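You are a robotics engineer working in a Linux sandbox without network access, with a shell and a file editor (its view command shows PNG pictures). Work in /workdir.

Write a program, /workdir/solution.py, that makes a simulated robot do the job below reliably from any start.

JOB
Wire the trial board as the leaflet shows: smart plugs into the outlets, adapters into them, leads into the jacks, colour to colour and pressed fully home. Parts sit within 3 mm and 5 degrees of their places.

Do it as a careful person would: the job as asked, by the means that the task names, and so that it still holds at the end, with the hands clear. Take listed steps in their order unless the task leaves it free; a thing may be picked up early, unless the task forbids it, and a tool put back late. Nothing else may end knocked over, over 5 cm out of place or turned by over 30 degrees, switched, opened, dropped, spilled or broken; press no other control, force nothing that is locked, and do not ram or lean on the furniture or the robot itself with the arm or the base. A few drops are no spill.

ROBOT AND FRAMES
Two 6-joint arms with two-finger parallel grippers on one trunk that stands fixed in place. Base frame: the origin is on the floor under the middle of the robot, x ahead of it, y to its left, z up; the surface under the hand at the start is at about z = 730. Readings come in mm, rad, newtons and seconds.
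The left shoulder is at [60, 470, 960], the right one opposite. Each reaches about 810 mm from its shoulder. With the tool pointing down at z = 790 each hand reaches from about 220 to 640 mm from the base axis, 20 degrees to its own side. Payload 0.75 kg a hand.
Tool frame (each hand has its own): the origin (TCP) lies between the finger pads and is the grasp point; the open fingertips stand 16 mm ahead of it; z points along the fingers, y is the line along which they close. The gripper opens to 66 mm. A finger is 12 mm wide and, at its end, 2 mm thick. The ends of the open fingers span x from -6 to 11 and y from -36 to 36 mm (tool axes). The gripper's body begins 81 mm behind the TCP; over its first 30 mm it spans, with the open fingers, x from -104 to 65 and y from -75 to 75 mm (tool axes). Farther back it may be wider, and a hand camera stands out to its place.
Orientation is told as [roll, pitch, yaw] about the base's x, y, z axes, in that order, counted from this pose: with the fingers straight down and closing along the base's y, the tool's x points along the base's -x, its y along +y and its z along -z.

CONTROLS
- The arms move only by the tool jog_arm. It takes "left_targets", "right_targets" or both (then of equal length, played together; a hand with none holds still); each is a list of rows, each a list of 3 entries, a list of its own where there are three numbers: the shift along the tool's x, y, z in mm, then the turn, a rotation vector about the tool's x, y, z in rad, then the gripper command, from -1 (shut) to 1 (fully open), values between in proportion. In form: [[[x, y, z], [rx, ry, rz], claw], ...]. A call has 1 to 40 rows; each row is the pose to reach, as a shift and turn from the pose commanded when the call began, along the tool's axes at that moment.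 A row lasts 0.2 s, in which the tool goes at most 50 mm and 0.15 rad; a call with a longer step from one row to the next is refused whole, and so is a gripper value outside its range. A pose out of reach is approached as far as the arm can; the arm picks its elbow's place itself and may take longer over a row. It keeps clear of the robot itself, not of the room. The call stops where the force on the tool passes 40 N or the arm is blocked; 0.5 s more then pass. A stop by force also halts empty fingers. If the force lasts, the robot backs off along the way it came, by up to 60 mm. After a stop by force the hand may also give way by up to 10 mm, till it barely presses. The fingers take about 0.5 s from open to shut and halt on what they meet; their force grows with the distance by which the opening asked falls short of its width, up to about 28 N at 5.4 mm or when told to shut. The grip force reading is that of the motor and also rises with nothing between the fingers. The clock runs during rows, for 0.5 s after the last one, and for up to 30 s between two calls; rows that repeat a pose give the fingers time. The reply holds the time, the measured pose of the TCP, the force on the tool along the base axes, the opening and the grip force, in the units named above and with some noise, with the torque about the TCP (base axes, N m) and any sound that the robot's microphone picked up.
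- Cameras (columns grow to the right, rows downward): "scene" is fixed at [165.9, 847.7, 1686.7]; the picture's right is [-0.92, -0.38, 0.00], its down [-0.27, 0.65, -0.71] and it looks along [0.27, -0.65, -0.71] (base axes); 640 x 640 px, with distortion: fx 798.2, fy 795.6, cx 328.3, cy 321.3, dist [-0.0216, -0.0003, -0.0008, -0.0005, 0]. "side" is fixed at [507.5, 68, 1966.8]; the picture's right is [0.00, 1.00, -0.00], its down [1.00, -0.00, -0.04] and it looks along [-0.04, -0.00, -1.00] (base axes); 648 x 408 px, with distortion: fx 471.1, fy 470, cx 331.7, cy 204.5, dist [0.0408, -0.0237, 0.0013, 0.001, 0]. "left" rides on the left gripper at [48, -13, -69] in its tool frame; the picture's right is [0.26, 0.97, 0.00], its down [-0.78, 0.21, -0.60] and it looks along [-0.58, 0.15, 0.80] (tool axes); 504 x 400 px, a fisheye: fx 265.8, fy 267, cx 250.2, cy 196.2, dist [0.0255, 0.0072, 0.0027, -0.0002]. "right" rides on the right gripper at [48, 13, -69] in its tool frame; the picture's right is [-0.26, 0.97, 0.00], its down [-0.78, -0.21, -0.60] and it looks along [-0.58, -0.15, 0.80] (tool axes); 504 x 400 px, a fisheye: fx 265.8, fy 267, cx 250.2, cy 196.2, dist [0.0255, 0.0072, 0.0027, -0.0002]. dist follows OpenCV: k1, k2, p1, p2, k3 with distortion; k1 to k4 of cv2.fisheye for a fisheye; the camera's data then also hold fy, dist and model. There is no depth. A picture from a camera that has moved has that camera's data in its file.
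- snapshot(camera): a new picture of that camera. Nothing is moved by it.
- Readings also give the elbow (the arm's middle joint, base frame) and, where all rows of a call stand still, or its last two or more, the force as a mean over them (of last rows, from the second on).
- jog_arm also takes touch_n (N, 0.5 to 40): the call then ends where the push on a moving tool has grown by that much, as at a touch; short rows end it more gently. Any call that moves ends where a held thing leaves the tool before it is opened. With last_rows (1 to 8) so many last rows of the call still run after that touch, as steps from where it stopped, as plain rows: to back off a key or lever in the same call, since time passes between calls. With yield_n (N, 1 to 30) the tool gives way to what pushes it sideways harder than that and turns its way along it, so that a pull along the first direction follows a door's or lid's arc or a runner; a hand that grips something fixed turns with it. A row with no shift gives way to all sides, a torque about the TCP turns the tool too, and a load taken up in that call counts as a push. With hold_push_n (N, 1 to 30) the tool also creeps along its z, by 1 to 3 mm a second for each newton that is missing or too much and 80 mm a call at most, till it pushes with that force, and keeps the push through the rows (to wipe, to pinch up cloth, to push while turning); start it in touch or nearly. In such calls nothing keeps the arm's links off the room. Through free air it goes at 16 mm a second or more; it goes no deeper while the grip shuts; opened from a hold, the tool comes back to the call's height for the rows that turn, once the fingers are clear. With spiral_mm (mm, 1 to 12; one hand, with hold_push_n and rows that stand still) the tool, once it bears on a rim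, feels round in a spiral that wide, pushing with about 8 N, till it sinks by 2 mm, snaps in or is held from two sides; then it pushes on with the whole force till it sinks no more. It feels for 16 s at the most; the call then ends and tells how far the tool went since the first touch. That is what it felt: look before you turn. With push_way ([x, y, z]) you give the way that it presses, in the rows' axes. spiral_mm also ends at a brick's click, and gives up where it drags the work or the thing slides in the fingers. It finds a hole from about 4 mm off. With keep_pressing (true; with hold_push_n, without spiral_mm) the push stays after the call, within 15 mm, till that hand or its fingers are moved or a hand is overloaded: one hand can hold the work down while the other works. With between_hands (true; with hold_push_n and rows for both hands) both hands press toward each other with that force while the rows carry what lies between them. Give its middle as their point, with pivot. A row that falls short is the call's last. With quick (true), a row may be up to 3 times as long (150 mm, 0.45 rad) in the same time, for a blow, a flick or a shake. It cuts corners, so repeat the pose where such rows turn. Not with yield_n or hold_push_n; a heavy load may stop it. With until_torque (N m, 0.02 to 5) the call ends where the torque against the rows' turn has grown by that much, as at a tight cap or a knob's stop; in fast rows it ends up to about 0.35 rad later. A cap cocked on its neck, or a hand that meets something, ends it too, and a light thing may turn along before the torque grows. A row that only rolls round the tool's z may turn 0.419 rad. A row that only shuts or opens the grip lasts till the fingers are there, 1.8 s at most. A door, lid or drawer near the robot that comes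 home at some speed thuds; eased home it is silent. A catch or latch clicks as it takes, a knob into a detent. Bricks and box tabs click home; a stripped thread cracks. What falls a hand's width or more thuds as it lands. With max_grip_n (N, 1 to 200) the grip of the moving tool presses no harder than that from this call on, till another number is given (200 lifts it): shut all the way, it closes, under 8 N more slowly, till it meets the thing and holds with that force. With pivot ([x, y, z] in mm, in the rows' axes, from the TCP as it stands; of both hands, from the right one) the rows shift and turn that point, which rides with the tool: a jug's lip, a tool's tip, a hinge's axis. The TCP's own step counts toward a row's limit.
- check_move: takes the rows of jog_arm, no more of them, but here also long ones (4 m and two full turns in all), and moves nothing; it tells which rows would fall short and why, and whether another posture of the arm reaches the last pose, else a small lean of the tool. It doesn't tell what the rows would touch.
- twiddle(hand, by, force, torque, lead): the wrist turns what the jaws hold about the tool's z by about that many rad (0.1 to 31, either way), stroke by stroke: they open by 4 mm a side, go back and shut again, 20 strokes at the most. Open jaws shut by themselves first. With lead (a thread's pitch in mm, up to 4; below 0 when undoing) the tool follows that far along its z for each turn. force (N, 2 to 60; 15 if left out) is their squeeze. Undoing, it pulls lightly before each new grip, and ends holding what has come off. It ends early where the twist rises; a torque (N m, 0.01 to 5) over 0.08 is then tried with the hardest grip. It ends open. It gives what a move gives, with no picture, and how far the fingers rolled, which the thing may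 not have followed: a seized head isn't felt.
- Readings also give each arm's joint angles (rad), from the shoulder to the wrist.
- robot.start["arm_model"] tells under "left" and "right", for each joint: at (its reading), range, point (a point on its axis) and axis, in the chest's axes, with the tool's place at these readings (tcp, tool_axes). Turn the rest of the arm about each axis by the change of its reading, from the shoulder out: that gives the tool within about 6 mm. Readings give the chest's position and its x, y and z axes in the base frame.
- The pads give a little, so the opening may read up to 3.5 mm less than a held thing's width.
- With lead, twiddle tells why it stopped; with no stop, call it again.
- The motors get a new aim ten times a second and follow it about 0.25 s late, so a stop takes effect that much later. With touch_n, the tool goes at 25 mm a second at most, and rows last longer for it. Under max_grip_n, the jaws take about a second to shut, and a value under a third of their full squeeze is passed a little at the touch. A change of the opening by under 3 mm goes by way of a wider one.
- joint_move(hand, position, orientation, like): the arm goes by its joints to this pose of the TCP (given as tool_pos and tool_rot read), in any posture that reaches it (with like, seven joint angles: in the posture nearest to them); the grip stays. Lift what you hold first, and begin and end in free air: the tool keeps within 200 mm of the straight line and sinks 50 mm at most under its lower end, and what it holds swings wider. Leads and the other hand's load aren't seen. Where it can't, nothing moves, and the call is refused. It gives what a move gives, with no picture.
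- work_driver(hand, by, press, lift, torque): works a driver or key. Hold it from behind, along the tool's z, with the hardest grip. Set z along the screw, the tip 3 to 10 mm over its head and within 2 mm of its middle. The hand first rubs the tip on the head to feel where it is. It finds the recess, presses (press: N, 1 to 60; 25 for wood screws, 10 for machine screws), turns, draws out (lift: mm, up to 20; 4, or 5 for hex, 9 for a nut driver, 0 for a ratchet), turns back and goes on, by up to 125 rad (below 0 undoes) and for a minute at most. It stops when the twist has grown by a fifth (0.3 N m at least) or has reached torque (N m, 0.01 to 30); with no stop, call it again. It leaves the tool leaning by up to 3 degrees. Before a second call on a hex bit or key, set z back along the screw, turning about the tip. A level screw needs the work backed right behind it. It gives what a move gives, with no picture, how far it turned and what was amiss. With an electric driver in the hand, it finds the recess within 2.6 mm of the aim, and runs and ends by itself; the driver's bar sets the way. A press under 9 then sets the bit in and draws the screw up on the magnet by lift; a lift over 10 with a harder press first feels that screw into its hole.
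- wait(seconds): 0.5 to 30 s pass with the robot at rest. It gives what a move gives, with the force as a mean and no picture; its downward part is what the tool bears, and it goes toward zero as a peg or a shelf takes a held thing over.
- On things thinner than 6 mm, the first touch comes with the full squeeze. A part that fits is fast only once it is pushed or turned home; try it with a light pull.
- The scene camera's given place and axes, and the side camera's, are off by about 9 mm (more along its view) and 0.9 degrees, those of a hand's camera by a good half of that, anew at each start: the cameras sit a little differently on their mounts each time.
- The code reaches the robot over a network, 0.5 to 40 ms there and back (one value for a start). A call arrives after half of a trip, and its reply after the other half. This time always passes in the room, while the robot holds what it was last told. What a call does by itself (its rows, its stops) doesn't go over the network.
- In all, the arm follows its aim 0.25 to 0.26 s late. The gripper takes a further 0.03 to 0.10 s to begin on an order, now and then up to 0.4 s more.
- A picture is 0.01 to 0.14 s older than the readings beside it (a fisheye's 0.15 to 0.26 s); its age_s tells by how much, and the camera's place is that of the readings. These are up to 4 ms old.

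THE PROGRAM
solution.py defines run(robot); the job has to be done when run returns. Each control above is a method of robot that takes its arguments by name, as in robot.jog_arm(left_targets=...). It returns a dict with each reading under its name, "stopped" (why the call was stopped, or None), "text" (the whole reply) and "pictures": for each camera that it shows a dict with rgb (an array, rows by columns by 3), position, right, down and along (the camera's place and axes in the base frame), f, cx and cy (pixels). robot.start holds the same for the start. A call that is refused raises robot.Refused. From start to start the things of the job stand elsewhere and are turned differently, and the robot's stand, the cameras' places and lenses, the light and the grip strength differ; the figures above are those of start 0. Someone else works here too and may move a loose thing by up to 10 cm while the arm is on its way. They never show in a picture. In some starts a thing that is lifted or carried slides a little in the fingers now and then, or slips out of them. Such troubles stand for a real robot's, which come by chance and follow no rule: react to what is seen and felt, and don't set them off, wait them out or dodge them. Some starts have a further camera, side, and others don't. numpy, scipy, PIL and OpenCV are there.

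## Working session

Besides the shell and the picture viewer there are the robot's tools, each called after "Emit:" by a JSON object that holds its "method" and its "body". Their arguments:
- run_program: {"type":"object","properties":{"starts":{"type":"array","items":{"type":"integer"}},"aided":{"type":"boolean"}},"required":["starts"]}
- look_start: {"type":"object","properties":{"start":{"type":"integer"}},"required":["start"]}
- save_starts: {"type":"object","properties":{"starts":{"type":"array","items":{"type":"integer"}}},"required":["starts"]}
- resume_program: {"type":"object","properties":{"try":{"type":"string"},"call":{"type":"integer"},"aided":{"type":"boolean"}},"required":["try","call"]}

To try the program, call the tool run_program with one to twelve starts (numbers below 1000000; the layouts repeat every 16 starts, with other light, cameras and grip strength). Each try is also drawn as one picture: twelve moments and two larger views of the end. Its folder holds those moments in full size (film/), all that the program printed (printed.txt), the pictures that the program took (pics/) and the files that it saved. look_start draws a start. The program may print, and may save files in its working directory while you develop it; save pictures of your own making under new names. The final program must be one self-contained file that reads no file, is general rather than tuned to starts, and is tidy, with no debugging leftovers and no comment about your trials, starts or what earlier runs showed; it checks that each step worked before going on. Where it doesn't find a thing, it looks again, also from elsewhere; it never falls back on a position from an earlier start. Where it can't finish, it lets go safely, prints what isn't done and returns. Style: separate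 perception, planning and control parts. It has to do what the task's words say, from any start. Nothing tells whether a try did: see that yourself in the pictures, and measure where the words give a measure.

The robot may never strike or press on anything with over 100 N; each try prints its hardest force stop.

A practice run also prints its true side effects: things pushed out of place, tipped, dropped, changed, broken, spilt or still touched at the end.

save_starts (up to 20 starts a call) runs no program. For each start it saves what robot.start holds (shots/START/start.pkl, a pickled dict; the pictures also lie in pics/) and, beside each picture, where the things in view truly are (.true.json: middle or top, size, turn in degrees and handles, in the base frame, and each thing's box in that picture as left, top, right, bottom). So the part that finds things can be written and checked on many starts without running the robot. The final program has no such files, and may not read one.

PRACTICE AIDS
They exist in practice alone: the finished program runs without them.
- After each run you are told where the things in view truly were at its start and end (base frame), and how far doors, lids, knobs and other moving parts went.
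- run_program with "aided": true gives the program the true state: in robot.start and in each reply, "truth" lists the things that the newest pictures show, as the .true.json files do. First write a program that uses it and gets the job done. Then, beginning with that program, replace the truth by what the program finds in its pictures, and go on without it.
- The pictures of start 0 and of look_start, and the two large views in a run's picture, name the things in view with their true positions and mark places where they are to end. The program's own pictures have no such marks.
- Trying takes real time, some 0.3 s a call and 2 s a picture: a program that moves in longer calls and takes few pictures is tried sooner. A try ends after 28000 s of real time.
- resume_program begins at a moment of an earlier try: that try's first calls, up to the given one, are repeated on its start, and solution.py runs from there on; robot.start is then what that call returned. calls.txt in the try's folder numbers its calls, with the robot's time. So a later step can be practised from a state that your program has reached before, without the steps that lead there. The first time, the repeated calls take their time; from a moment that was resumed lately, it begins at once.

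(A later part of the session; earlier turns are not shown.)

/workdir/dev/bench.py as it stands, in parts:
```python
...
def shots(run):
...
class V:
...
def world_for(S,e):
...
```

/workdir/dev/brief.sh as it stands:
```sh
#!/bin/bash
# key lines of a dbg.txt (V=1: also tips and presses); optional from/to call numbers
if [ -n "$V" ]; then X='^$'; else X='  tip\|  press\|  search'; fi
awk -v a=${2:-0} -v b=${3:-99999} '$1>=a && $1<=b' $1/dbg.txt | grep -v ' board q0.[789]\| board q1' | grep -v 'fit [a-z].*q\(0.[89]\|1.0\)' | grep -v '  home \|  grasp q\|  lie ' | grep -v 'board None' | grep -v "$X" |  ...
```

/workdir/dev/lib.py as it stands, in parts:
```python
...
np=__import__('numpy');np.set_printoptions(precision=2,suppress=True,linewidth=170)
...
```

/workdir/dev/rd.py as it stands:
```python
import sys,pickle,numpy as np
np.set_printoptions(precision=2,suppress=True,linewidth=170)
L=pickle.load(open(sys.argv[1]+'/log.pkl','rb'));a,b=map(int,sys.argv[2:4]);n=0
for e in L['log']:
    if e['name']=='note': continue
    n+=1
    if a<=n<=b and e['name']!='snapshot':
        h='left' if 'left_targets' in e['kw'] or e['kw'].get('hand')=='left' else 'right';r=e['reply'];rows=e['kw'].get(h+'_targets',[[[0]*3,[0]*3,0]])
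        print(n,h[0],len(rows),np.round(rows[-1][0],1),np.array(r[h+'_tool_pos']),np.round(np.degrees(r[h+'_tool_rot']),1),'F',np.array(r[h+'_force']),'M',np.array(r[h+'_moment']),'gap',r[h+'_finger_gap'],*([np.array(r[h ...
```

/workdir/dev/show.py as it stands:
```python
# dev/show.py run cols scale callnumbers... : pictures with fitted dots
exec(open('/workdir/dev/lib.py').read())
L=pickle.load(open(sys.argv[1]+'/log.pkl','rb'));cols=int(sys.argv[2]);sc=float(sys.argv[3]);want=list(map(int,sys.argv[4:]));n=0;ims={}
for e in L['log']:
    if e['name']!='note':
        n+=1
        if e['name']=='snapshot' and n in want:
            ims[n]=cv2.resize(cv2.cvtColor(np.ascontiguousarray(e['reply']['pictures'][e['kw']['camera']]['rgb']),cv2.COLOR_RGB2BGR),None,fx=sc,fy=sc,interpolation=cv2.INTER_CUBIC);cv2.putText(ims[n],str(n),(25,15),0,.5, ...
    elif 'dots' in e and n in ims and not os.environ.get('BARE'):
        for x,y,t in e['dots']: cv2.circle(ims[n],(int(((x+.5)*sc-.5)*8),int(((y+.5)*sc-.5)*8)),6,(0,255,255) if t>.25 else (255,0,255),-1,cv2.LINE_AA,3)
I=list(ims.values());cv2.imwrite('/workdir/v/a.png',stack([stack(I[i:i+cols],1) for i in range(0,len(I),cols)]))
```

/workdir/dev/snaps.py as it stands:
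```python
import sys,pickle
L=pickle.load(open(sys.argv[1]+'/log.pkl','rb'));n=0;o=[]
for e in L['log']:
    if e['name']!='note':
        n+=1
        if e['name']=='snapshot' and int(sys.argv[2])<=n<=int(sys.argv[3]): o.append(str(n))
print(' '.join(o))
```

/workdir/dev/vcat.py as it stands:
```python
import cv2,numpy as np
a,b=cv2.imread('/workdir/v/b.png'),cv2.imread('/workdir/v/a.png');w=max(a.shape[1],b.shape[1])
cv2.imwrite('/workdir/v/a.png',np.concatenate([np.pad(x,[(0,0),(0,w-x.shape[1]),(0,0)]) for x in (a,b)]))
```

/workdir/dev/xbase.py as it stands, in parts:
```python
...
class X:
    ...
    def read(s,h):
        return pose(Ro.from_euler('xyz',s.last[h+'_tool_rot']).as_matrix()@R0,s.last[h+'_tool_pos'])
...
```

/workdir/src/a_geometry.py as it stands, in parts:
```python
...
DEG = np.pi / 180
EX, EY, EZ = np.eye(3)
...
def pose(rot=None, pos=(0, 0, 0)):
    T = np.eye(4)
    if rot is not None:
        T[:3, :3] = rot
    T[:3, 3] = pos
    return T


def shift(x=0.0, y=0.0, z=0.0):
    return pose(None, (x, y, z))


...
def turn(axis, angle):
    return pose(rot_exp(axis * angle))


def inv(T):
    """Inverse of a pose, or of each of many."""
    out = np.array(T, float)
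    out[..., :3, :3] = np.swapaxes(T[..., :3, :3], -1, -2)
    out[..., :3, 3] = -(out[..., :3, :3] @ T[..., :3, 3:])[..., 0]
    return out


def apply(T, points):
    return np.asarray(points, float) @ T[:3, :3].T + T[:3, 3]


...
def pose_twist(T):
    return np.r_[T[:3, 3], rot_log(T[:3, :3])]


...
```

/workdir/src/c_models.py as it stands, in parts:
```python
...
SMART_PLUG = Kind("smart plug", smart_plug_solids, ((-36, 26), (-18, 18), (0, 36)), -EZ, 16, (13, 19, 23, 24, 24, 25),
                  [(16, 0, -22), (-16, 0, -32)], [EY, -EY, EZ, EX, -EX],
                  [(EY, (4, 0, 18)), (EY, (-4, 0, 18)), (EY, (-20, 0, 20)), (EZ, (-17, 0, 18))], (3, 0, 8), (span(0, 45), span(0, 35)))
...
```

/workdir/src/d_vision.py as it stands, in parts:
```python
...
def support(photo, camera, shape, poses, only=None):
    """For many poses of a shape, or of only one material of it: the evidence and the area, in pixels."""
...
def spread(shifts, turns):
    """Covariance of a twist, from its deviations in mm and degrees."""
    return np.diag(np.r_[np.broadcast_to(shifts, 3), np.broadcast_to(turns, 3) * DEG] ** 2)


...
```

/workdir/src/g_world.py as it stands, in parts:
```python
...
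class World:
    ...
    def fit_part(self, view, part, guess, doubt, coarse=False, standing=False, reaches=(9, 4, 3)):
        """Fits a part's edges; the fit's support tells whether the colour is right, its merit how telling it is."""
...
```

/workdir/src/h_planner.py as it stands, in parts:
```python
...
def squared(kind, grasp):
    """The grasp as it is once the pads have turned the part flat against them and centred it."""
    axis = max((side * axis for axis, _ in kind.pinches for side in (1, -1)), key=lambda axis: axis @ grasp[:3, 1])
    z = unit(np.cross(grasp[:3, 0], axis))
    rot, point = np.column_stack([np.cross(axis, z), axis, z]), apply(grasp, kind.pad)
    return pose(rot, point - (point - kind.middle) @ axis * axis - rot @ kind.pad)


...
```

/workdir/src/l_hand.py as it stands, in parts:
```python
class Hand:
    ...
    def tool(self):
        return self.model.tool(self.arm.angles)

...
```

View /workdir/v/a.png

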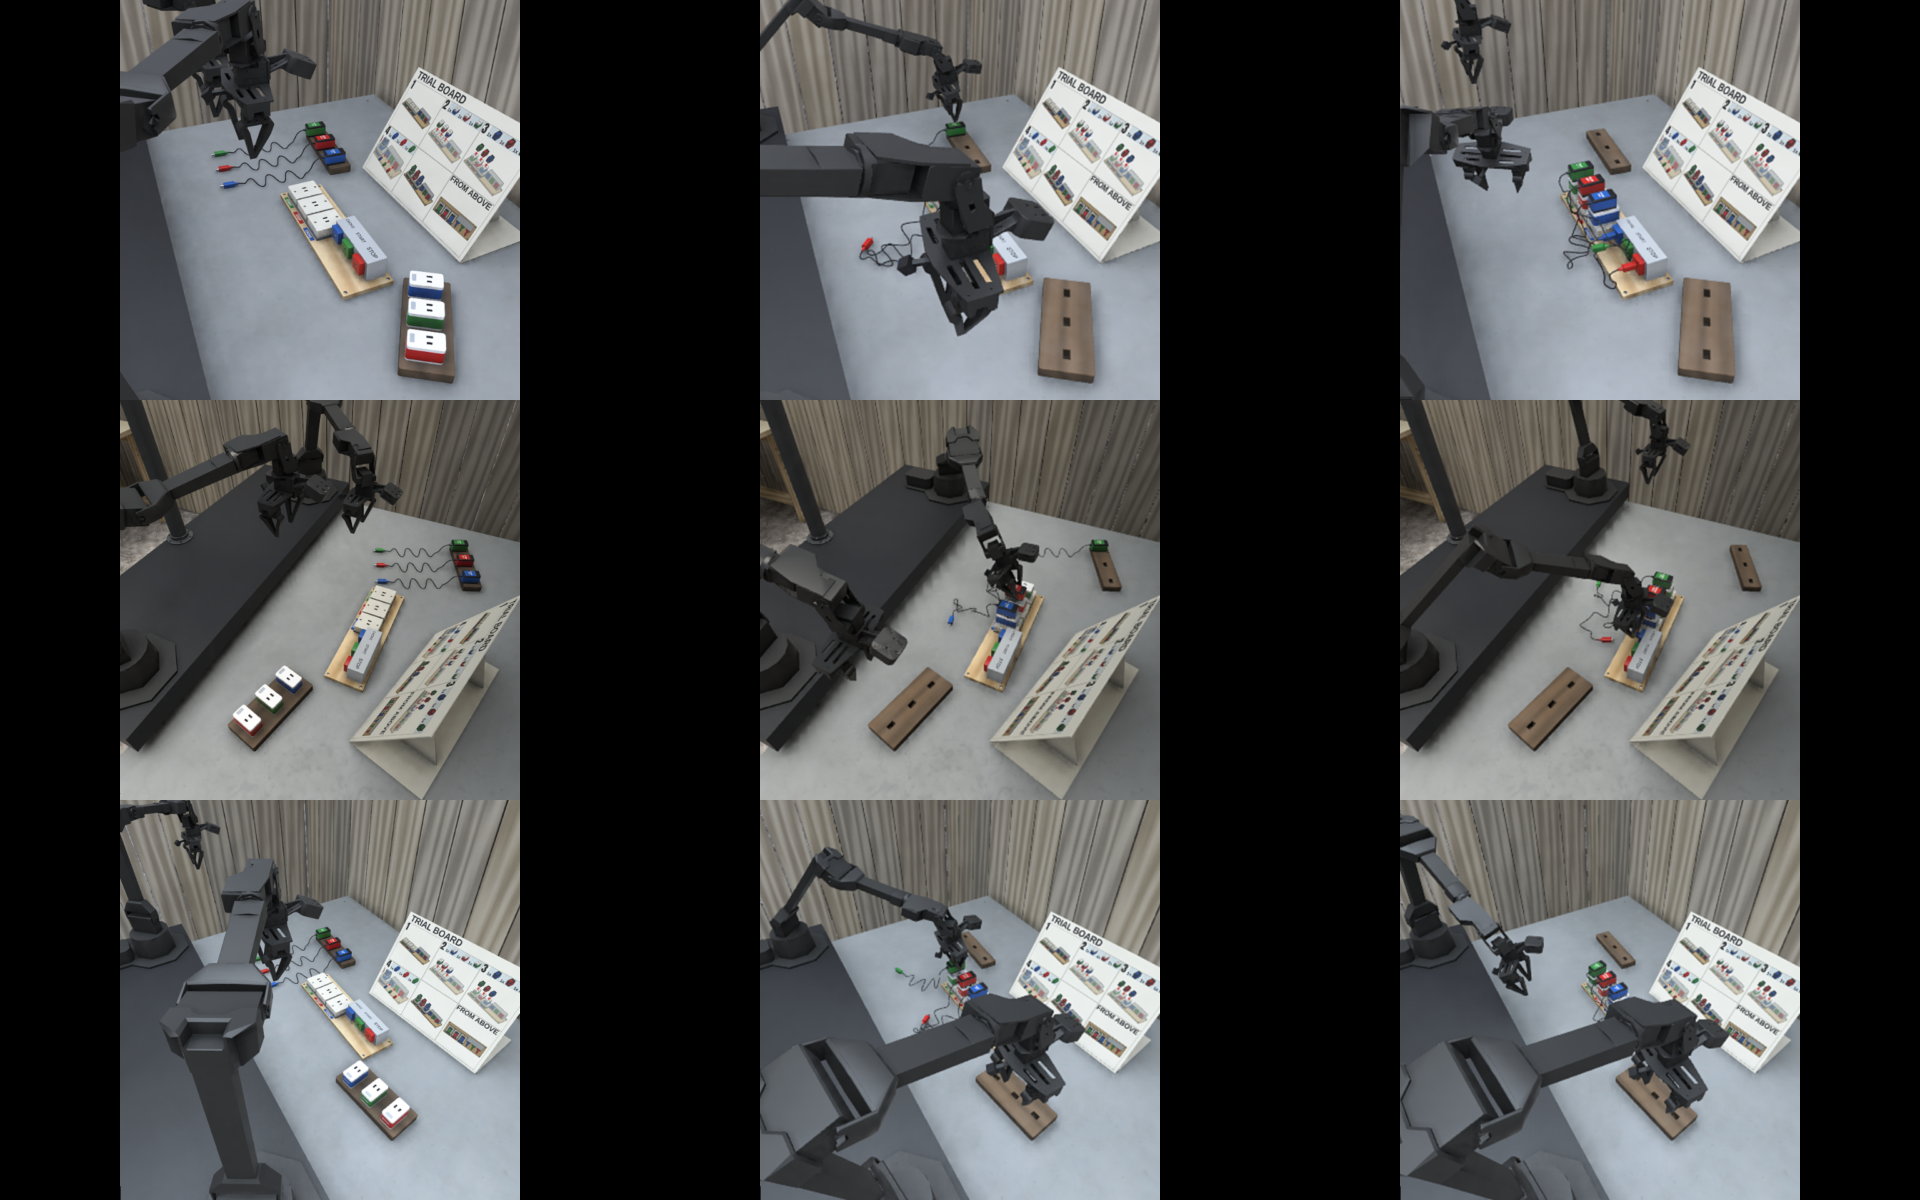

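```bash
cd /workdir && for s in 19 20 27 31 25 26 28 18; do echo "== $s"; dev/brief.sh runs/017_start$s | grep -B3 -A3 'PRINT\|NOT SEATED\|NO SNAP' | grep -v '^--' | grep -v 'Done: ' | cut -c1-130 | head -42; done 2>&1 | head -230
```

```text
== 19
128 PICK greenS right at [381.2 -142.9 774.7] y-65 up[-0.4 0 -0.9] pitch 120
137 PUT_DOWN [311.2 68.4 756.] y40 up[-1. 0 0.] gap 35.7
143 PICK greenS left at [315.1 68.1 755.1] y67 up[-1. 0 0.] pitch 60
149 PRINT a pose is out of the left arm's reach
149 PICK greenS left at [342.7 91.7 764.7] y-131 up[1. 0 -0.] pitch -60
158 PUT_DOWN [369.6 128. 746.] y40 up[0.4 0 0.9] gap 35.6
164 PICK greenS left at [373.2 129.5 744.1] y39 up[0.4 0 0.9] pitch 8
401 SEAT blueB [-0.8 -0.1 0.] [-0.9 0.2 -0.3] seated snapped
401 PICK redB right at [310.2 7.2 738.7] y12 up[0 0.5 0.9] pitch 15
403 fit FAILED redB q0.00 n84 sup-0.81 x14 d [0 -0.6 0.3] [0 0.1 0.1] z738 roll28
403 PRINT the redB is not where it was
403 LOCATE redB
405 PICK redB right at [388.5 -83.4 738.] y134 up[0 0.4 0.9] pitch 15
414 fit redB q0.78 n75 sup0.75 x4 d [1.2 0.9 1.5] [0.9 1.1 0.8] z763 roll1
463 fit greenB q0.73 n61 sup0.77 x2 d [1.3 -0.5 -0.8] [-0.4 -1.6 -0.1] z771 roll-1
473 SEAT greenB [-0.2 -0.4 -0.6] [-0.1 -0.4 -1.1] seated snapped
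473 INSPECT 
== 20
116 PICK greenS left at [285.4 48.1 745.8] y-60 up[-0.6 0 0.8] pitch 23
126 fit FAILED greenS q0.05 n248 sup-0.41 x10 d [2.6 0.5 -0.5] [-0.7 -2.4 -0.3] z771 roll-1
126 grasp FAILED
126 PRINT the greenS is not to be seen in the hand
127 LAY_ASIDE 
131 PRINT the left arm fell short
131 LOCATE greenS
135 PICK greenS left at [273.9 130.4 747.3] y-63 up[0.4 0 0.9] pitch -30
144 fit greenS q0.74 n129 sup0.40 x9 d [-0.2 0.1 -2.4] [0 0.9 0.3] z770 roll-1
421 INSERT greenB right gap 12.2 grasp [-0.6 -22.2 0.]
437 SEAT greenB [-0.4 -0.4 -0.1] [0.6 0 -0.9] seated snapped
437 INSPECT 
== 27
124 PICK greenS left at [287.9 -84.2 745.1] y60 up[-0.6 0 0.8] pitch 15
134 fit FAILED greenS q0.01 n226 sup-0.29 x10 d [0.4 -0.3 0.5] [0.1 -0.3 0.2] z773 roll-1
134 grasp FAILED
134 PRINT the greenS is not to be seen in the hand
135 LAY_ASIDE 
140 LOCATE greenS
146 PICK greenS left at [286.6 66.5 746.4] y29 up[0.4 0 0.9] pitch -30
434 INSERT greenB right gap 11.7 grasp [-0.7 -23.9 0.2]
455 SEAT greenB [-1.2 0 -0.3] [0 -0.1 -1.] seated snapped
455 INSPECT 
== 31
48 INSERT blueS right gap 35.3 grasp [0.2 -15.5 -0.2]
70 SLID q0.96 [1.8 0.1 0.5] [0.7 -5.6 -0.2]
72 SLID q0.95 [1.1 0 0.5] [0.1 -3.5 0.1]
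72 PRINT a pose is out of the right arm's reach
76 SEAT blueS [-0.6 0.1 3.7] [-0.2 -4.4 0.2] NOT SEATED NO SNAP
76 PICK blueS right at [502.2 -32.2 773.7] y1 up[0.1 0 1.] pitch 30
84 INSERT blueS right gap 35.9 grasp [1.6 -30.7 -0.6]
93 SEAT blueS [-0.2 0 0.2] [-0.1 0.3 -0.1] seated snapped
198 INSERT blueA left gap 30.3 grasp [0.4 -37.5 -0.2]
220 SLID q0.91 [1.1 -0.1 0.3] [-0.6 -3.6 -0.3]
222 SLID q0.93 [1.2 0 0.6] [-0.3 -4.2 -0.3]
222 PRINT a pose is out of the left arm's reach
226 SEAT blueA [-0.8 0.2 4.] [-0.6 -4.7 -0.3] NOT SEATED NO SNAP
226 PICK blueA right at [500.2 -30.7 811.5] y0 up[0.1 0 1.] pitch 30
235 INSERT blueA right gap 30.6 grasp [0.8 -30.7 -0.7]
242 SEAT blueA [-0.3 0 0.5] [0.4 -0.1 -0.2] seated snapped
375 LOCATE blueB
377 PICK blueB right at [339.9 -86.7 737.8] y-30 up[0 0.3 0.9] pitch 15
386 INSERT blueB right gap 12.0 grasp [0.3 -15.1 0.8]
402 PRINT stopped in row 4 (right hand): 40 N 
405 SEAT blueB [-1.7 -0.5 -0.2] [-8. -1.1 -1.8] NOT SEATED snapped
405 PICK blueB right at [495.7 -90.1 771.1] y-1 up[0 -0.1 1.] pitch 15
413 INSERT blueB right gap 12.2 grasp [-0.5 -14.1 -0.7]
420 SEAT blueB [-0.6 0 -0.1] [0.2 -0.2 -0.5] seated snapped
462 INSERT greenB right gap 12.2 grasp [0 -23.6 0.4]
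480 SEAT greenB [-0.7 0.2 -0.1] [-0.3 0 -1.] seated snapped
480 INSPECT 
== 25
344 SEAT blueB [-0.4 -0.8 -0.2] [-6.1 -0.7 -1.4] seated snapped
344 PICK redB right at [304.5 10.8 737.2] y15 up[0 -0.5 0.9] pitch 8
346 fit FAILED redB q0.00 n112 sup-0.81 x14 d [-0.1 0 -0.] [0 0 0.] z738 roll-27
346 PRINT the redB is not where it was
346 LOCATE redB
348 PICK redB right at [347.7 -37.1 738.8] y109 up[0 -0.6 0.8] pitch 15
350 PRINT the redB has moved
350 PICK redB right at [347.5 -39.9 737.] y93 up[-0.4 -0.4 0.8] pitch 15
359 INSERT redB right gap 15.1 grasp [26.4 -18.7 -3.7]
366 fit redB q0.79 n60 sup0.86 x8 d [0.8 0.2 -0.2] [-0.7 -2.3 -0.4] z771 roll-27
374 fit redB q0.67 n42 sup0.78 x3 d [0.3 0.6 -0.] [0.3 -0.5 0.9] z771 roll-14
378 fit redB q0.67 n43 sup0.80 x3 d [0.6 0.6 0.1] [0.5 -1.9 0.3] z771 roll-14
380 fit redB q0.78 n36 sup0.81 x2 d [0.6 0.5 0.4] [0.5 -2.4 0.4] z771 roll-14
387 PRINT stopped in row 4 (right hand): 40 N 
390 SEAT redB [-2. 0.1 -0.] [0.5 -0.1 -0.3] NOT SEATED NO SNAP
390 PICK redB right at [493.3 -194.2 771.3] y-0 pitch 15
398 INSERT redB right gap 12.2 grasp [-0.3 -10.6 0.4]
406 PRINT stopped in row 4 (right hand): 40 N 
409 SEAT redB [-0.4 -0.3 -1.1] [1.9 -0.8 -0.3] seated NO SNAP
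409 PICK greenB right at [284.1 89.5 738.5] y105 up[0 0.1 1.] pitch 23
418 INSERT greenB right gap 12.0 grasp [0 -21.2 0.3]
434 SEAT greenB [-0.4 0 -0.2] [1.5 -0.6 -0.3] seated snapped
434 INSPECT 
== 26
133 PICK blueA left at [653.1 195.4 749.9] y18 pitch 38
144 INSERT blueA left gap 30.0 grasp [0.1 -37.4 0.3]
165 SLID q0.93 [1.2 0 1.7] [-0.2 -5.3 0.1]
175 SEAT blueA [-0.9 -0.1 3.5] [-0.1 -4.8 -0.] NOT SEATED NO SNAP
175 PICK blueA right at [502.2 -34.6 811.] y-0 up[0.1 0 1.] pitch 30
183 INSERT blueA right gap 30.3 grasp [1.3 -30.7 -0.2]
192 SEAT blueA [0 -0.6 0.2] [0.9 0.5 -0.2] seated snapped
355 fit redB q0.76 n65 sup0.84 x2 d [0 -0.1 -0.5] [0.2 0.7 -0.1] z771 roll-0
365 SEAT redB [-1.3 -0.5 0.8] [-11.9 -0.2 -1.] seated snapped
365 PICK greenB left at [314.9 62.1 739.1] y-114 pitch 8
368 PRINT the greenB has moved
368 PICK greenB left at [317.3 68.4 737.8] y-114 up[-0.3 0 1.] pitch 8
370 PRINT the greenB has moved
370 PICK greenB left at [318.4 68.5 735.6] y-113 up[-0.6 0 0.8] pitch 23
378 fit greenB q0.72 n57 sup0.68 x5 d [1. 0.5 -0.1] [2.1 -1.5 3.1] z764 roll5
378 PUT_DOWN [337.6 84.6 736.3] y20 gap 12.0
408 INSERT greenB right gap 11.8 grasp [-0.4 -22. 0.3]
427 SEAT greenB [-0.1 -0.2 -0.4] [1.1 0.1 -0.7] seated snapped
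427 INSPECT 
== 28
16 PICK blueS right at [346.3 -250.3 751.2] y35 pitch 15
24 INSERT blueS right gap 35.3 grasp [0.3 -14.7 0.2]
49 PRINT stopped in row 6 (right hand): 40 N 
52 SEAT blueS [-0.1 0 -0.1] [0.2 0.1 -0.1] seated snapped
52 PICK redS right at [428.6 -365.5 750.] y35 pitch 0
62 PUT_DOWN [286.7 45.7 745.2] y-60 up[-0.6 0 0.8] gap 34.9
378 INSERT greenB right gap 12.0 grasp [0 -21.7 0.4]
395 SEAT greenB [-0.4 -0.5 -0.8] [-0.2 0.1 -0.8] seated snapped
395 INSPECT 
== 18
325 PUT_DOWN [331.7 131.6 736.3] y60 gap 12.3
331 LOCATE blueB
333 PICK blueB right at [328.5 -110.9 735.8] y-100 up[0 -0.1 1.] pitch 15
336 PRINT the blueB has moved
336 PICK blueB right at [329.1 -108.5 732.6] y-91 up[-0.3 0.1 1.] pitch 15
345 INSERT blueB right gap 11.8 grasp [-0.1 -15. -0.4]
364 SEAT blueB [-1. -0.7 0.6] [-7.5 -0.3 -1.8] seated snapped
432 INSERT redA left gap 30.1 grasp [-0.6 -30.2 -0.2]
439 SEAT redA [0.2 0.1 0.3] [-0.3 0.3 0.3] seated snapped
439 INSPECT 
```

```bash
cd /workdir && ls runs/017_start27 runs/017_start27/pics | head -30; timeout 100 python3 dev/show.py runs/017_start20 3 1 119 121 126 2>&1 | tail -3; cp v/a.png v/b.png; python3 dev/snaps.py runs/017_start19 108 160;  dev/brief.sh runs/017_start19 105 150; sed -n '/^11[0-9] /p;/^12[0-9] /p' runs/017_start19/dbg.txt | grep 'fit\|search\|grasp' | cut -c1-140
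```

```text
runs/017_start27:
calls.txt
ckpt_109.pkl
ckpt_16.pkl
ckpt_197.pkl
ckpt_254.pkl
ckpt_307.pkl
ckpt_362.pkl
ckpt_392.pkl
ckpt_425.pkl
ckpt_55.pkl
dbg.txt
film
film.png
log.pkl
pics
printed.txt
solution.py

runs/017_start27/pics:
000_left.json
000_left.png
000_right.json
000_right.png
000_scene.json
000_scene.png
000_side.json
000_side.png
006_left.json
006_left.png
108 112 115 118 122 124 128 130 133 137 139 143 146 149 151 154 158 160
112 SEAT redS [-0.1 0 -0.] [-0.1 0.1 -0.3] seated snapped
112 PICK greenS right at [539.7 -395.5 748.2] y-1 pitch 0
122 PUT_DOWN [362.5 -124.3 766.] y-60 up[0 0 -1.] gap 35.5
128 PICK greenS right at [381.2 -142.9 774.7] y-65 up[-0.4 0 -0.9] pitch 120
137 PUT_DOWN [311.2 68.4 756.] y40 up[-1. 0 0.] gap 35.7
143 PICK greenS left at [315.1 68.1 755.1] y67 up[-1. 0 0.] pitch 60
149 PRINT a pose is out of the left arm's reach
149 PICK greenS left at [342.7 91.7 764.7] y-131 up[1. 0 -0.] pitch -60
112   fit red smart plug q0.99 n221 sup0.32 x1 d [ 0.1  0.  -0.2] [ 0.1 -0.2 -0.2] z770 roll-0
115   fit green smart plug q0.93 n240 sup0.25 x1 d [-1.8  7.1  2.2] [ 0.2 -0.1  4.9] z750 roll-0
118   fit green smart plug q1.00 n280 sup0.31 x1 d [-1.3 -0.3  1.2] [ 0.5 -0.2  0.1] z752 roll0
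122   fit green smart plug q0.84 n195 sup0.43 x9 d [-10.5   0.   36.2] [ -0.2 179.3   1.1] z816 roll179
122   grasp q0.84 [-10.5   0.   36.2] [ -0.2 179.3   1.1]
124   grasp q0.88 [ 0.   0.1 -0.1] [ 0.2  0.2 -0.1]
128   fit green smart plug q1.00 n46 sup0.24 x3 d [25.4 -6.9 -8.7] [  0.6 -23.4   4.4] z775 roll180
```

View /workdir/v/b.png

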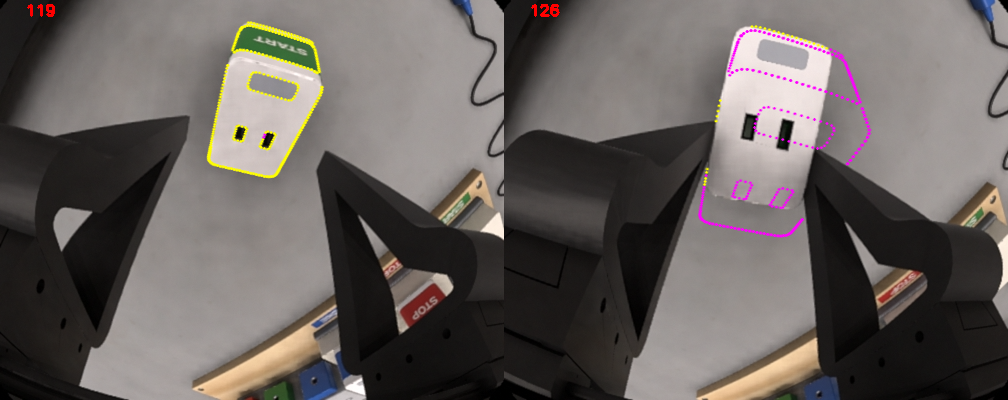

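```bash
cd /workdir && python3 dev/snaps.py runs/017_start20 112 135; python3 dev/snaps.py runs/017_start27 120 140; python3 dev/rd.py runs/017_start20 117 127;  timeout 100 python3 dev/show.py runs/017_start20 3 1 116 119 122 2>&1 | tail -3; cp v/a.png v/b.png; timeout 100 python3 dev/show.py runs/017_start19 3 1 118 122 128; python3 dev/vcat.py; cp v/a.png v/b.png;  timeout 100 python3 dev/show.py runs/017_start27 3 1 127 130 134; python3 dev/vcat.py
```

```text
112 116 119 122 126 135
120 124 127 130 134
117 r 16 [-311.  -206.9 -292.6] [ 327.1 -434.1  969.7] [1.2 0.9 0.2] F [10.3  1.5  0.3] M [ 0.1  -0.17 -0.04] gap 54.3  
118 l 14 [  54.2 -405.2  184.5] [297.6  14.1 803.9] [ -2.1  10.9 -60.4] F [-11.1  19.    1.5] M [-0.29 -0.09  0.05] gap 54.5  
120 l 7 [ 1.1  0.2 19.8] [296.8  16.3 787.9] [ -2.1  10.2 -61. ] F [0.  0.1 4.6] M [ 0.3   0.07 -0.03] gap 54.5  
121 l 8 [ 1.7 -0.7  1.2] [294.5  16.3 787.9] [ -2.4  10.1 -60.5] F [ 1.9 -3.7  4.7] M [ 0.27  0.1  -0.08] gap 54.5  
123 l 7 [ 1.8  5.7 24.9] [292.5  22.5 763.1] [ -2.   10.6 -60.1] F [ 1.2 -3.5  4.9] M [ 0.24  0.18 -0.03] gap 54.5  
124 l 3 [-0.  0.  0.] [292.6  22.7 762.9] [ -2.   10.6 -60.1] F [ 0.7 -2.4  7.8] M [0.25 0.08 0.03] gap 35.4  
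125 l 7 [ -0.6  -2.4 -55.8] [293.6  21.5 790.7] [ -2.1   9.9 -60.2] F [ 2.5 -6.5 -8.2] M [-0.32 -0.13  0.04] gap 35.4  
127 l 3 [0. 0. 0.] [294.3  21.2 791.8] [ -2.1   9.8 -60.2] F [ 3.3 -6.5 -6.5] M [-0.25 -0.13  0.03] gap 35.4  
```

View /workdir/v/a.png

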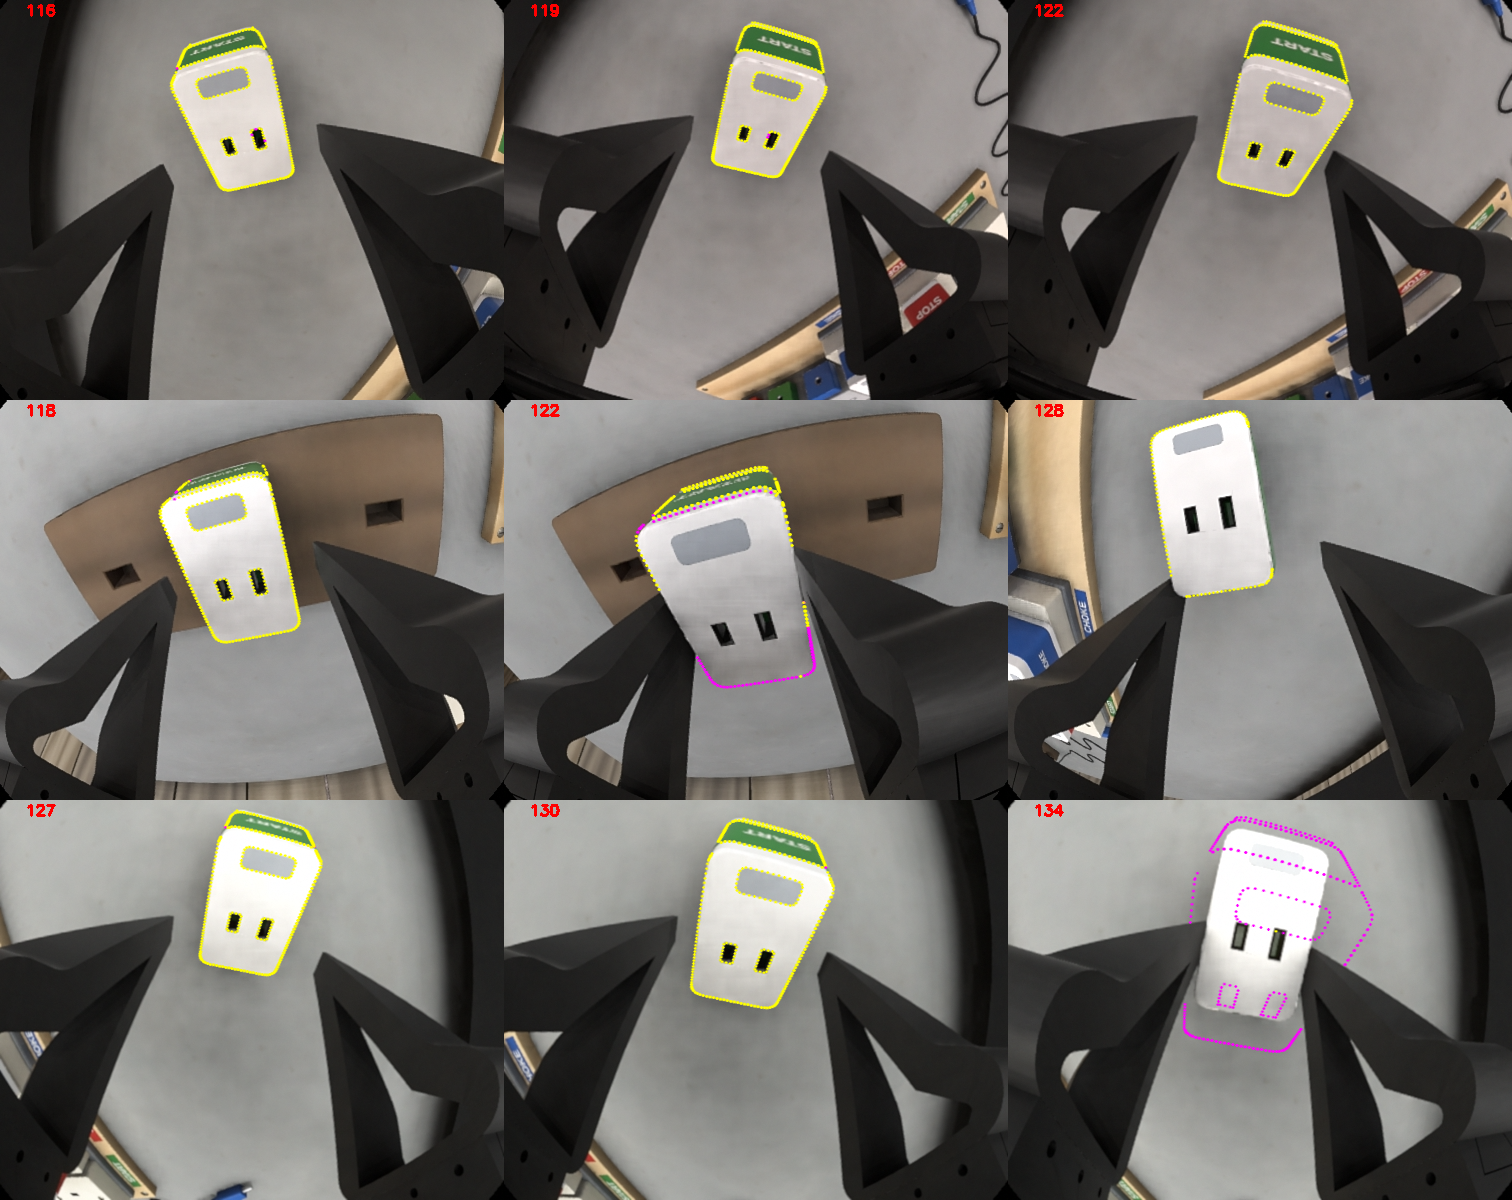

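```bash
cd /workdir && cat > dev/b5.py <<'EOF'
exec(open('dev/bench.py').read())
for run,n0,n in (('runs/017_start20',122,126),('runs/017_start27',130,134)):
    S=shots(run);s=S[n];e=s['notes'][0];v=V(s,e);W,p=world_for(s,e)
    e0=S[n0]['notes'][0];T0=e0['camera']@e0['view'];print('before',T0[:3,3],T0[2,:3])
    best=None
    for a in (30,45,60,75):
        g=shift(z=28)@T0@shift(0,0,-16)@turn(EY,-a*DEG)@shift(0,0,16)
        f=W.fit_part(v,p,g,spread(8,10),True)
        if not best or f.rank>best.rank: best=f
    print(round(best.quality,2),best.pose[:3,3]-[0,0,28],best.pose[2,:3],'rel',pose_twist(inv(shift(z=28)@T0)@best.pose)*[1,1,1,57,57,57],'pad',apply(inv(best.pose)@v.tool,p.kind.pad), 'pad expected',apply(inv(shift(z=28)@T0)@v.tool,p.kind.pad))
print([ (r[:3,3],r[2,:3]) for r in SMART_PLUG.rests])
EOF
timeout 200 python3 dev/b5.py 2>&1 | tail; grep -h "PICK.*smart.*up\[-0.6" runs/01[67]_start*/dbg.txt | wc -l;  grep -h "PICK.*smart.*up\[-0.6" runs/017_start*/dbg.txt | cut -c1-140;  grep -h "PICK.*smart.*up\[-0.6" runs/016_start*/dbg.txt | cut -c1-140 | head -5
```

```text
before [285.62  49.05 746.02] [-0.57 -0.01  0.82]
0.03 [271.71  57.6  780.1 ] [0.43 0.14 0.89] rel [-31.16  -7.94  19.84   9.58 -60.16  -9.78] pad [ 14.08   8.67 -33.38] pad expected [ 5.32 -0.76 17.56]
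before [287.24 -83.1  744.51] [-0.56 -0.    0.83]
0.08 [301.86 -87.51 772.89] [-0.34  0.2   0.92] rel [-13.14 -14.96  25.35  14.61 -14.71  -2.96] pad [ 12.43  11.57 -14.3 ] pad expected [ 2.78 -1.33 18.01]
[(array([ -6.54,   0.  , 745.21]), array([-0.59,  0.  ,  0.81])), (array([ 12.52,   0.  , 746.01]), array([0.45, 0.  , 0.89]))]
27
30 PICK blue smart plug left at [285.3  45.9 745.2] y-60 up[-0.6 -0.   0.8] g[ 2.6  0.  26.4] pitch 30
79 PICK red smart plug left at [285.6 -46.2 746.6] y61 up[-0.6  0.   0.8] g[ 4.8  0.  26.5] pitch 15
63 PICK red smart plug left at [285.4   3.1 745.1] y-40 up[-0.6  0.   0.8] g[-6.5  0.  26.2] pitch 38
75 PICK red smart plug left at [288.5  46.3 744.5] y-61 up[-0.6  0.   0.8] g[ 3.7  0.  26.5] pitch 23
61 PICK red smart plug left at [285.8 -41.5 745.6] y40 up[-0.6  0.   0.8] g[ 3.7  0.  26.5] pitch 23
116 PICK green smart plug left at [285.4  48.1 745.8] y-60 up[-0.6 -0.   0.8] g[ 3.7  0.  26.5] pitch 23
70 PICK red smart plug left at [290.4  45.4 743.8] y-61 up[-0.6  0.   0.8] g[ 3.7  0.  26.5] pitch 23
65 PICK red smart plug left at [287.   47.2 744.8] y-60 up[-0.6  0.   0.8] g[-5.4  0.  26.4] pitch 30
64 PICK red smart plug left at [283.2   2.2 744.4] y-39 up[-0.6  0.   0.8] g[-5.4  0.  26.4] pitch 30
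56 PICK red smart plug left at [284.3   2.7 745.4] y-40 up[-0.6  0.   0.8] g[-6.5  0.  26.2] pitch 38
70 PICK red smart plug left at [287.2  46.8 744.2] y-60 up[-0.6  0.   0.8] g[ 3.7  0.  26.5] pitch 23
124 PICK green smart plug left at [287.9 -84.2 745.1] y60 up[-0.6 -0.   0.8] g[ 4.8  0.  26.5] pitch 15
68 PICK red smart plug left at [286.3  45.  744.9] y-61 up[-0.6 -0.   0.8] g[-5.4  0.  26.4] pitch 30
64 PICK red smart plug left at [286.1  45.  743. ] y-59 up[-0.6  0.   0.8] g[ 3.7  0.  26.5] pitch 23
108 PICK red smart plug left at [285.9  86.2 743.8] y-79 up[-0.6 -0.   0.8] g[ 3.7  0.  26.5] pitch 23
67 PICK red smart plug left at [288.2  46.9 745.2] y-60 up[-0.6  0.   0.8] g[-0.3  0.  26.5] pitch 23
122 PICK green smart plug left at [286.3 -46.6 745.9] y60 up[-0.6  0.   0.8] g[ 0.8  0.  26.5] pitch 15
30 PICK blue smart plug left at [287.3  45.9 745. ] y-60 up[-0.6  0.   0.8] g[-1.4  0.  26.4] pitch 30
100 PICK red smart plug left at [286.6 -47.  745.5] y60 up[-0.6  0.   0.8] g[ 0.8  0.  26.5] pitch 15
66 PICK red smart plug left at [288.5  45.3 743.8] y-60 up[-0.6  0.   0.8] g[-0.3  0.  26.5] pitch 23
```

```bash
cd /workdir && cat > dev/b5.py <<'EOF'
exec(open('dev/bench.py').read())
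for run,n0,n in (('runs/017_start20',122,126),('runs/017_start27',130,134)):
    S=shots(run);s=S[n];e=s['notes'][0];v=V(s,e);W,p=world_for(s,e)
    e0=S[n0]['notes'][0];T0=e0['camera']@e0['view'];print('before',T0[:3,3],T0[2,:3])
    g0=squared(p.kind,inv(shift(z=28)@T0)@v.tool)
    G=np.array([v.tool@shift(x,0,z)@inv(g0)@shift(4,0,18)@turn(EY,a*DEG)@shift(-4,0,-18) for a in range(-90,91,10) for x in range(-25,26,5) for z in range(-10,31,5)])
    sc=support(v.photo,v.camera,p.shape,G)[0];F=[W.fit_part(v,p,G[i],spread(5,8),False,False,(15,9,4,3)) for i in np.argsort(-sc)[:25]]
    best=max(F,key=lambda f:f.quality)
    print(round(best.quality,2),best.pose[:3,3]-[0,0,28],best.pose[2,:3],'rel',pose_twist(inv(shift(z=28)@T0)@best.pose)*[1,1,1,57,57,57],'pad',apply(inv(best.pose)@v.tool,p.kind.pad),'lowest',apply(best.pose,p.shape.corners)[:,2].min()-28)
EOF
timeout 200 python3 dev/b5.py 2>&1 | tail; python3 dev/rd.py runs/017_start27 128 134
```

```text
before [285.62  49.05 746.02] [-0.57 -0.01  0.82]
0.97 [291.45  38.12 722.65] [0.21 0.01 0.98] rel [ 23.45  -0.32 -12.22   0.3  -46.27   2.61] pad [ 9.13 -0.05 33.66] lowest 706.2962512442878
before [287.24 -83.1  744.51] [-0.56 -0.    0.83]
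0.98 [292.97 -76.57 718.94] [ 0.06 -0.01  1.  ] rel [ 21.39  -1.71 -16.39  -0.9  -37.25   1.13] pad [ 6.14 -0.09 38.63] lowest 702.6983666423168
128 l 7 [-0.2  1.1 21. ] [304.6 -57.8 781.4] [ 1.9 18.4 66.4] F [-8.1 15.5  4.1] M [ 0.19  0.17 -0.11] gap 54.2  
129 l 8 [ 2.3 -1.  -2.4] [303.5 -59.7 784.5] [ 1.9 19.1 66.7] F [-9.6 16.7  3.5] M [ 0.29  0.08 -0.14] gap 54.2  
131 l 7 [-1.4 -0.9 24.1] [301.5 -65.5 761.7] [ 1.7 19.1 67. ] F [-9.6 17.   3.9] M [ 0.22  0.02 -0.09] gap 54.2  
132 l 3 [0. 0. 0.] [301.  -67.4 761.6] [ 1.7 19.1 67. ] F [-10.   16.9   4.3] M [-0.17 -0.24  0.07] gap 35.1  
133 l 7 [ 20.2  -4.2 -49.4] [302.3 -67.2 790.1] [ 1.2 18.9 66.6] F [  6.4 -11.8  -7.1] M [-0.28 -0.1   0.15] gap 35.3  
```

```bash
cd /workdir && V=1 dev/brief.sh runs/017_start27 400 | grep -v search | tail -32; V=1 dev/brief.sh runs/017_start31 394 420;  V=1 dev/brief.sh runs/017_start25 370 410 | grep -v ' fit '; grep -h "SEAT.*barrel" runs/017_start*/dbg.txt | sed 's/  */ /g' | awk '{printf "%s; ", substr($0,index($0,"["),18)}'
```

```text
413 SLID q0.72 [-1.3 0.6 0.5] [0.1 -4.8 -3.8]
413 tip [0.7 -3.4] d -1.1 rot [-33.3 -4.8 -1.5] F [-15. -9.1 4.] snaps 2
413 press 4
415 fit redB q0.74 n62 sup0.54 x2 d [0.4 -0.2 -0.5] [0 -1.4 -1.2] z768 roll-34
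415 tip [0.6 -3.3] d -2.7 rot [-33.4 -4.7 -2.] F [-14.7 -6.7 7.] snaps 2
415 press 4
417 fit redB q0.73 n62 sup0.71 x2 d [0.2 -0.2 0.1] [0 -1.2 -0.8] z769 roll-34
417 tip [0.7 -3.1] d -3.9 rot [-33.6 0.9 0.4] F [-28.3 -14.1 6.5] snaps 2
417 press 8
419 fit redB q0.74 n58 sup0.72 x2 d [-0.1 -0.6 0.2] [0.1 -2.1 -1.8] z769 roll-34
419 tip [0.9 -3.] d -7.1 rot [-33.8 0.2 0.] F [-16.4 -3.5 10.7] snaps 3
419 press 12
421 fit redB q0.74 n62 sup0.65 x2 d [-2. -1.1 0.9] [0.1 -2. -1.7] z770 roll-34
421 tip [0.8 -2.7] d -8.9 rot [-33.8 -0.4 0.1] F [-23.5 -8.6 9.5] snaps 3
421 press 0
425 SEAT redB [-1.3 -0.5 -2.8] [2.3 -0.6 -0.6] seated snapped
425 PICK greenB right at [327.2 91.6 739.2] y63 up[0 -0.6 0.8] pitch 23
434 INSERT greenB right gap 11.7 grasp [-0.7 -23.9 0.2]
436 tip [3.3 7.1] d 15.6 rot [1.1 -0.2 -0.] F [-2.6 -2.3 4.1] snaps 3
440 tip [-1.5 -3.8] d 6.6 rot [0.3 0.7 0.2] F [-8.7 -8.7 2.8] snaps 3
443 tip [-0.5 0.4] d 3.0 rot [0.8 0.1 0.1] F [-9.2 -8.7 3.3] snaps 3
445 tip [0.1 0.2] d -3.6 rot [0.4 0.5 0.1] F [-15.5 -11.9 5.8] snaps 3
445 press 4
447 tip [0.3 -0.4] d -7.2 rot [-0.2 0 -0.5] F [-20.2 -13.8 5.9] snaps 3
447 press 8
449 tip [0.3 -0.4] d -8.2 rot [-0.3 -0.2 -0.2] F [-17.8 -8.7 8.] snaps 4
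449 press 12
451 tip [0.4 -0.4] d -8.4 rot [-0.3 -0.1 0.6] F [-28.4 -16.4 8.8] snaps 4
451 press 0
455 SEAT greenB [-1.2 0 -0.3] [0 -0.1 -1.] seated snapped
455 INSPECT 
461 PRINT Done: all nine plugs are seated.
395 tip [-0.1 -1.1] d -2.3 rot [-0.6 0.3 -0.2] F [-19.4 -16.6 4.] snaps 2
395 press 4
397 tip [-0.1 -1.1] d -4.2 rot [-0.5 0.1 -0.2] F [-15.9 -11.4 5.2] snaps 2
397 press 4
399 tip [0 -0.9] d -6.9 rot [-0.4 0.1 0.1] F [-23.4 -17.9 4.2] snaps 3
399 press 8
401 tip [0.3 -0.9] d -8.1 rot [-0.3 0 -0.3] F [-13.6 -5.1 9.7] snaps 3
401 press 12
402 PRINT stopped in row 4 (right hand): 40 N 
405 SEAT blueB [-1.7 -0.5 -0.2] [-8. -1.1 -1.8] NOT SEATED snapped
405 PICK blueB right at [495.7 -90.1 771.1] y-1 up[0 -0.1 1.] pitch 15
413 INSERT blueB right gap 12.2 grasp [-0.5 -14.1 -0.7]
414 tip [0 0.1] d -8.9 rot [0.5 -3.3 -0.5] F [-7.5 -6.7 4.6] snaps 3
414 press 4
416 tip [0.1 -0.1] d -9.1 rot [0.2 -0.2 -0.1] F [-16.1 -9.6 6.] snaps 3
416 press 0
420 SEAT blueB [-0.6 0 -0.1] [0.2 -0.2 -0.5] seated snapped
420 PICK redB right at [354.1 -12.1 736.1] y-26 pitch 15
370 SLID q0.92 [-0.8 -1.2 1.7] [11.8 -2.9 -2.1]
370 tip [-0.1 -1.2] d -2.3 rot [-14.8 -3.3 -1.6] F [-15. -4.7 3.8] snaps 3
374 tip [-0.5 -0.7] d 4.5 rot [-14.4 0 -0.1] F [-10.1 -6.8 1.8] snaps 3
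378 tip [-0.3 -0.5] d 3.7 rot [-14.7 0.1 -0.1] F [-9.5 -7.2 2.9] snaps 3
380 tip [-0.4 -0.] d -2.3 rot [-14.7 0.3 -0.3] F [-19. -9.4 8.] snaps 3
380 press 4
382 tip [-0.4 0.2] d -5.6 rot [-14.5 -0.5 -0.5] F [-17.2 -9.8 8.2] snaps 4
382 press 4
384 tip [-0.2 0.2] d -6.2 rot [-14.6 -0.4 -0.6] F [-26.3 -13.7 8.9] snaps 4
384 press 8
386 tip [0.2 0.1] d -6.6 rot [-14.5 0.2 -0.1] F [-32.4 -15.9 10.8] snaps 4
386 press 12
387 PRINT stopped in row 4 (right hand): 40 N 
390 SEAT redB [-2. 0.1 -0.] [0.5 -0.1 -0.3] NOT SEATED NO SNAP
390 PICK redB right at [493.3 -194.2 771.3] y-0 pitch 15
398 INSERT redB right gap 12.2 grasp [-0.3 -10.6 0.4]
399 tip [-0.4 0.4] d -8.7 rot [0.4 -5.9 -1.3] F [-8.7 -4.3 5.7] snaps 4
399 press 4
401 tip [-0.2 0.1] d -9.1 rot [0.5 -0.3 -0.2] F [-23.1 -12.2 4.9] snaps 4
401 press 8
403 tip [0 -0.5] d -9.3 rot [0.4 -0.1 -0.2] F [-34.6 -17.7 7.7] snaps 4
403 press 12
405 tip [0 -0.9] d -9.5 rot [0.3 -0.4 -0.2] F [-29.4 -14.4 7.7] snaps 4
405 press 16
406 PRINT stopped in row 4 (right hand): 40 N 
409 SEAT redB [-0.4 -0.3 -1.1] [1.9 -0.8 -0.3] seated NO SNAP
409 PICK greenB right at [284.1 89.5 738.5] y105 up[0 0.1 1.] pitch 23
[-1. -0.7 0.6] [-7; [-1. -0.4 -0.1] [ ; [-0.4 -0.4 -0.3] [; [-0.8 -0.1 0. ] [-; [-0.6 -0.1 -0.9] [; [-0.2 -0.4 -0.6] [; [-0.6 -0.4 -0.7] [; [-0.6 -0.2 -0.3] [; [-0.4 -0.4 -0.1] [; [-0.4 -0.5 -0. ] [; [-1.2 -0.2 0. ] [ ; [-1. -0.7 0.7] [-5; [-0.8 -0.5 0.1] [-; [-0.7 -0.5 0.1] [-; [-0.4 -0.8 -0.2] [; [-2. 0.1 -0. ] [ 0; [-0.4 -0.3 -1.1] [; [-0.4 0. -0.2] [ 1; [-1.1 -0.6 0.4] [-; [-1.3 -0.5 0.8] [-; [-0.1 -0.2 -0.4] [; [-0.6 -0.2 -0.7] [; [-1.3 -0.5 -2.8] [; [-1.2 -0. -0.3] [ ; [-0.7 -0.3 0.2] [-; [-0.4 -0.2 -0.4] [; [-0.4 -0.5 -0.8] [; [-1. -0.6 0.6] [-7; [-0.7 -0.7 0.1] [-; [-1.7 -0.5 -0.2] [; [-0.6 0. -0.1] [ 0; [-0.8 -0.6 0.1] [-;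 [-0.7 0.2 -0.1] [-; 
```

```bash
cd /workdir && BARE=1 timeout 100 python3 dev/show.py runs/017_start27 3 1.3 425 455 457; cp v/a.png v/b.png; BARE=1 timeout 100 python3 dev/show.py runs/017_start31 3 1.3 401 405 420; python3 dev/vcat.py; python3 dev/snaps.py runs/017_start27 450 461
```

```text
451 455 457 460
```

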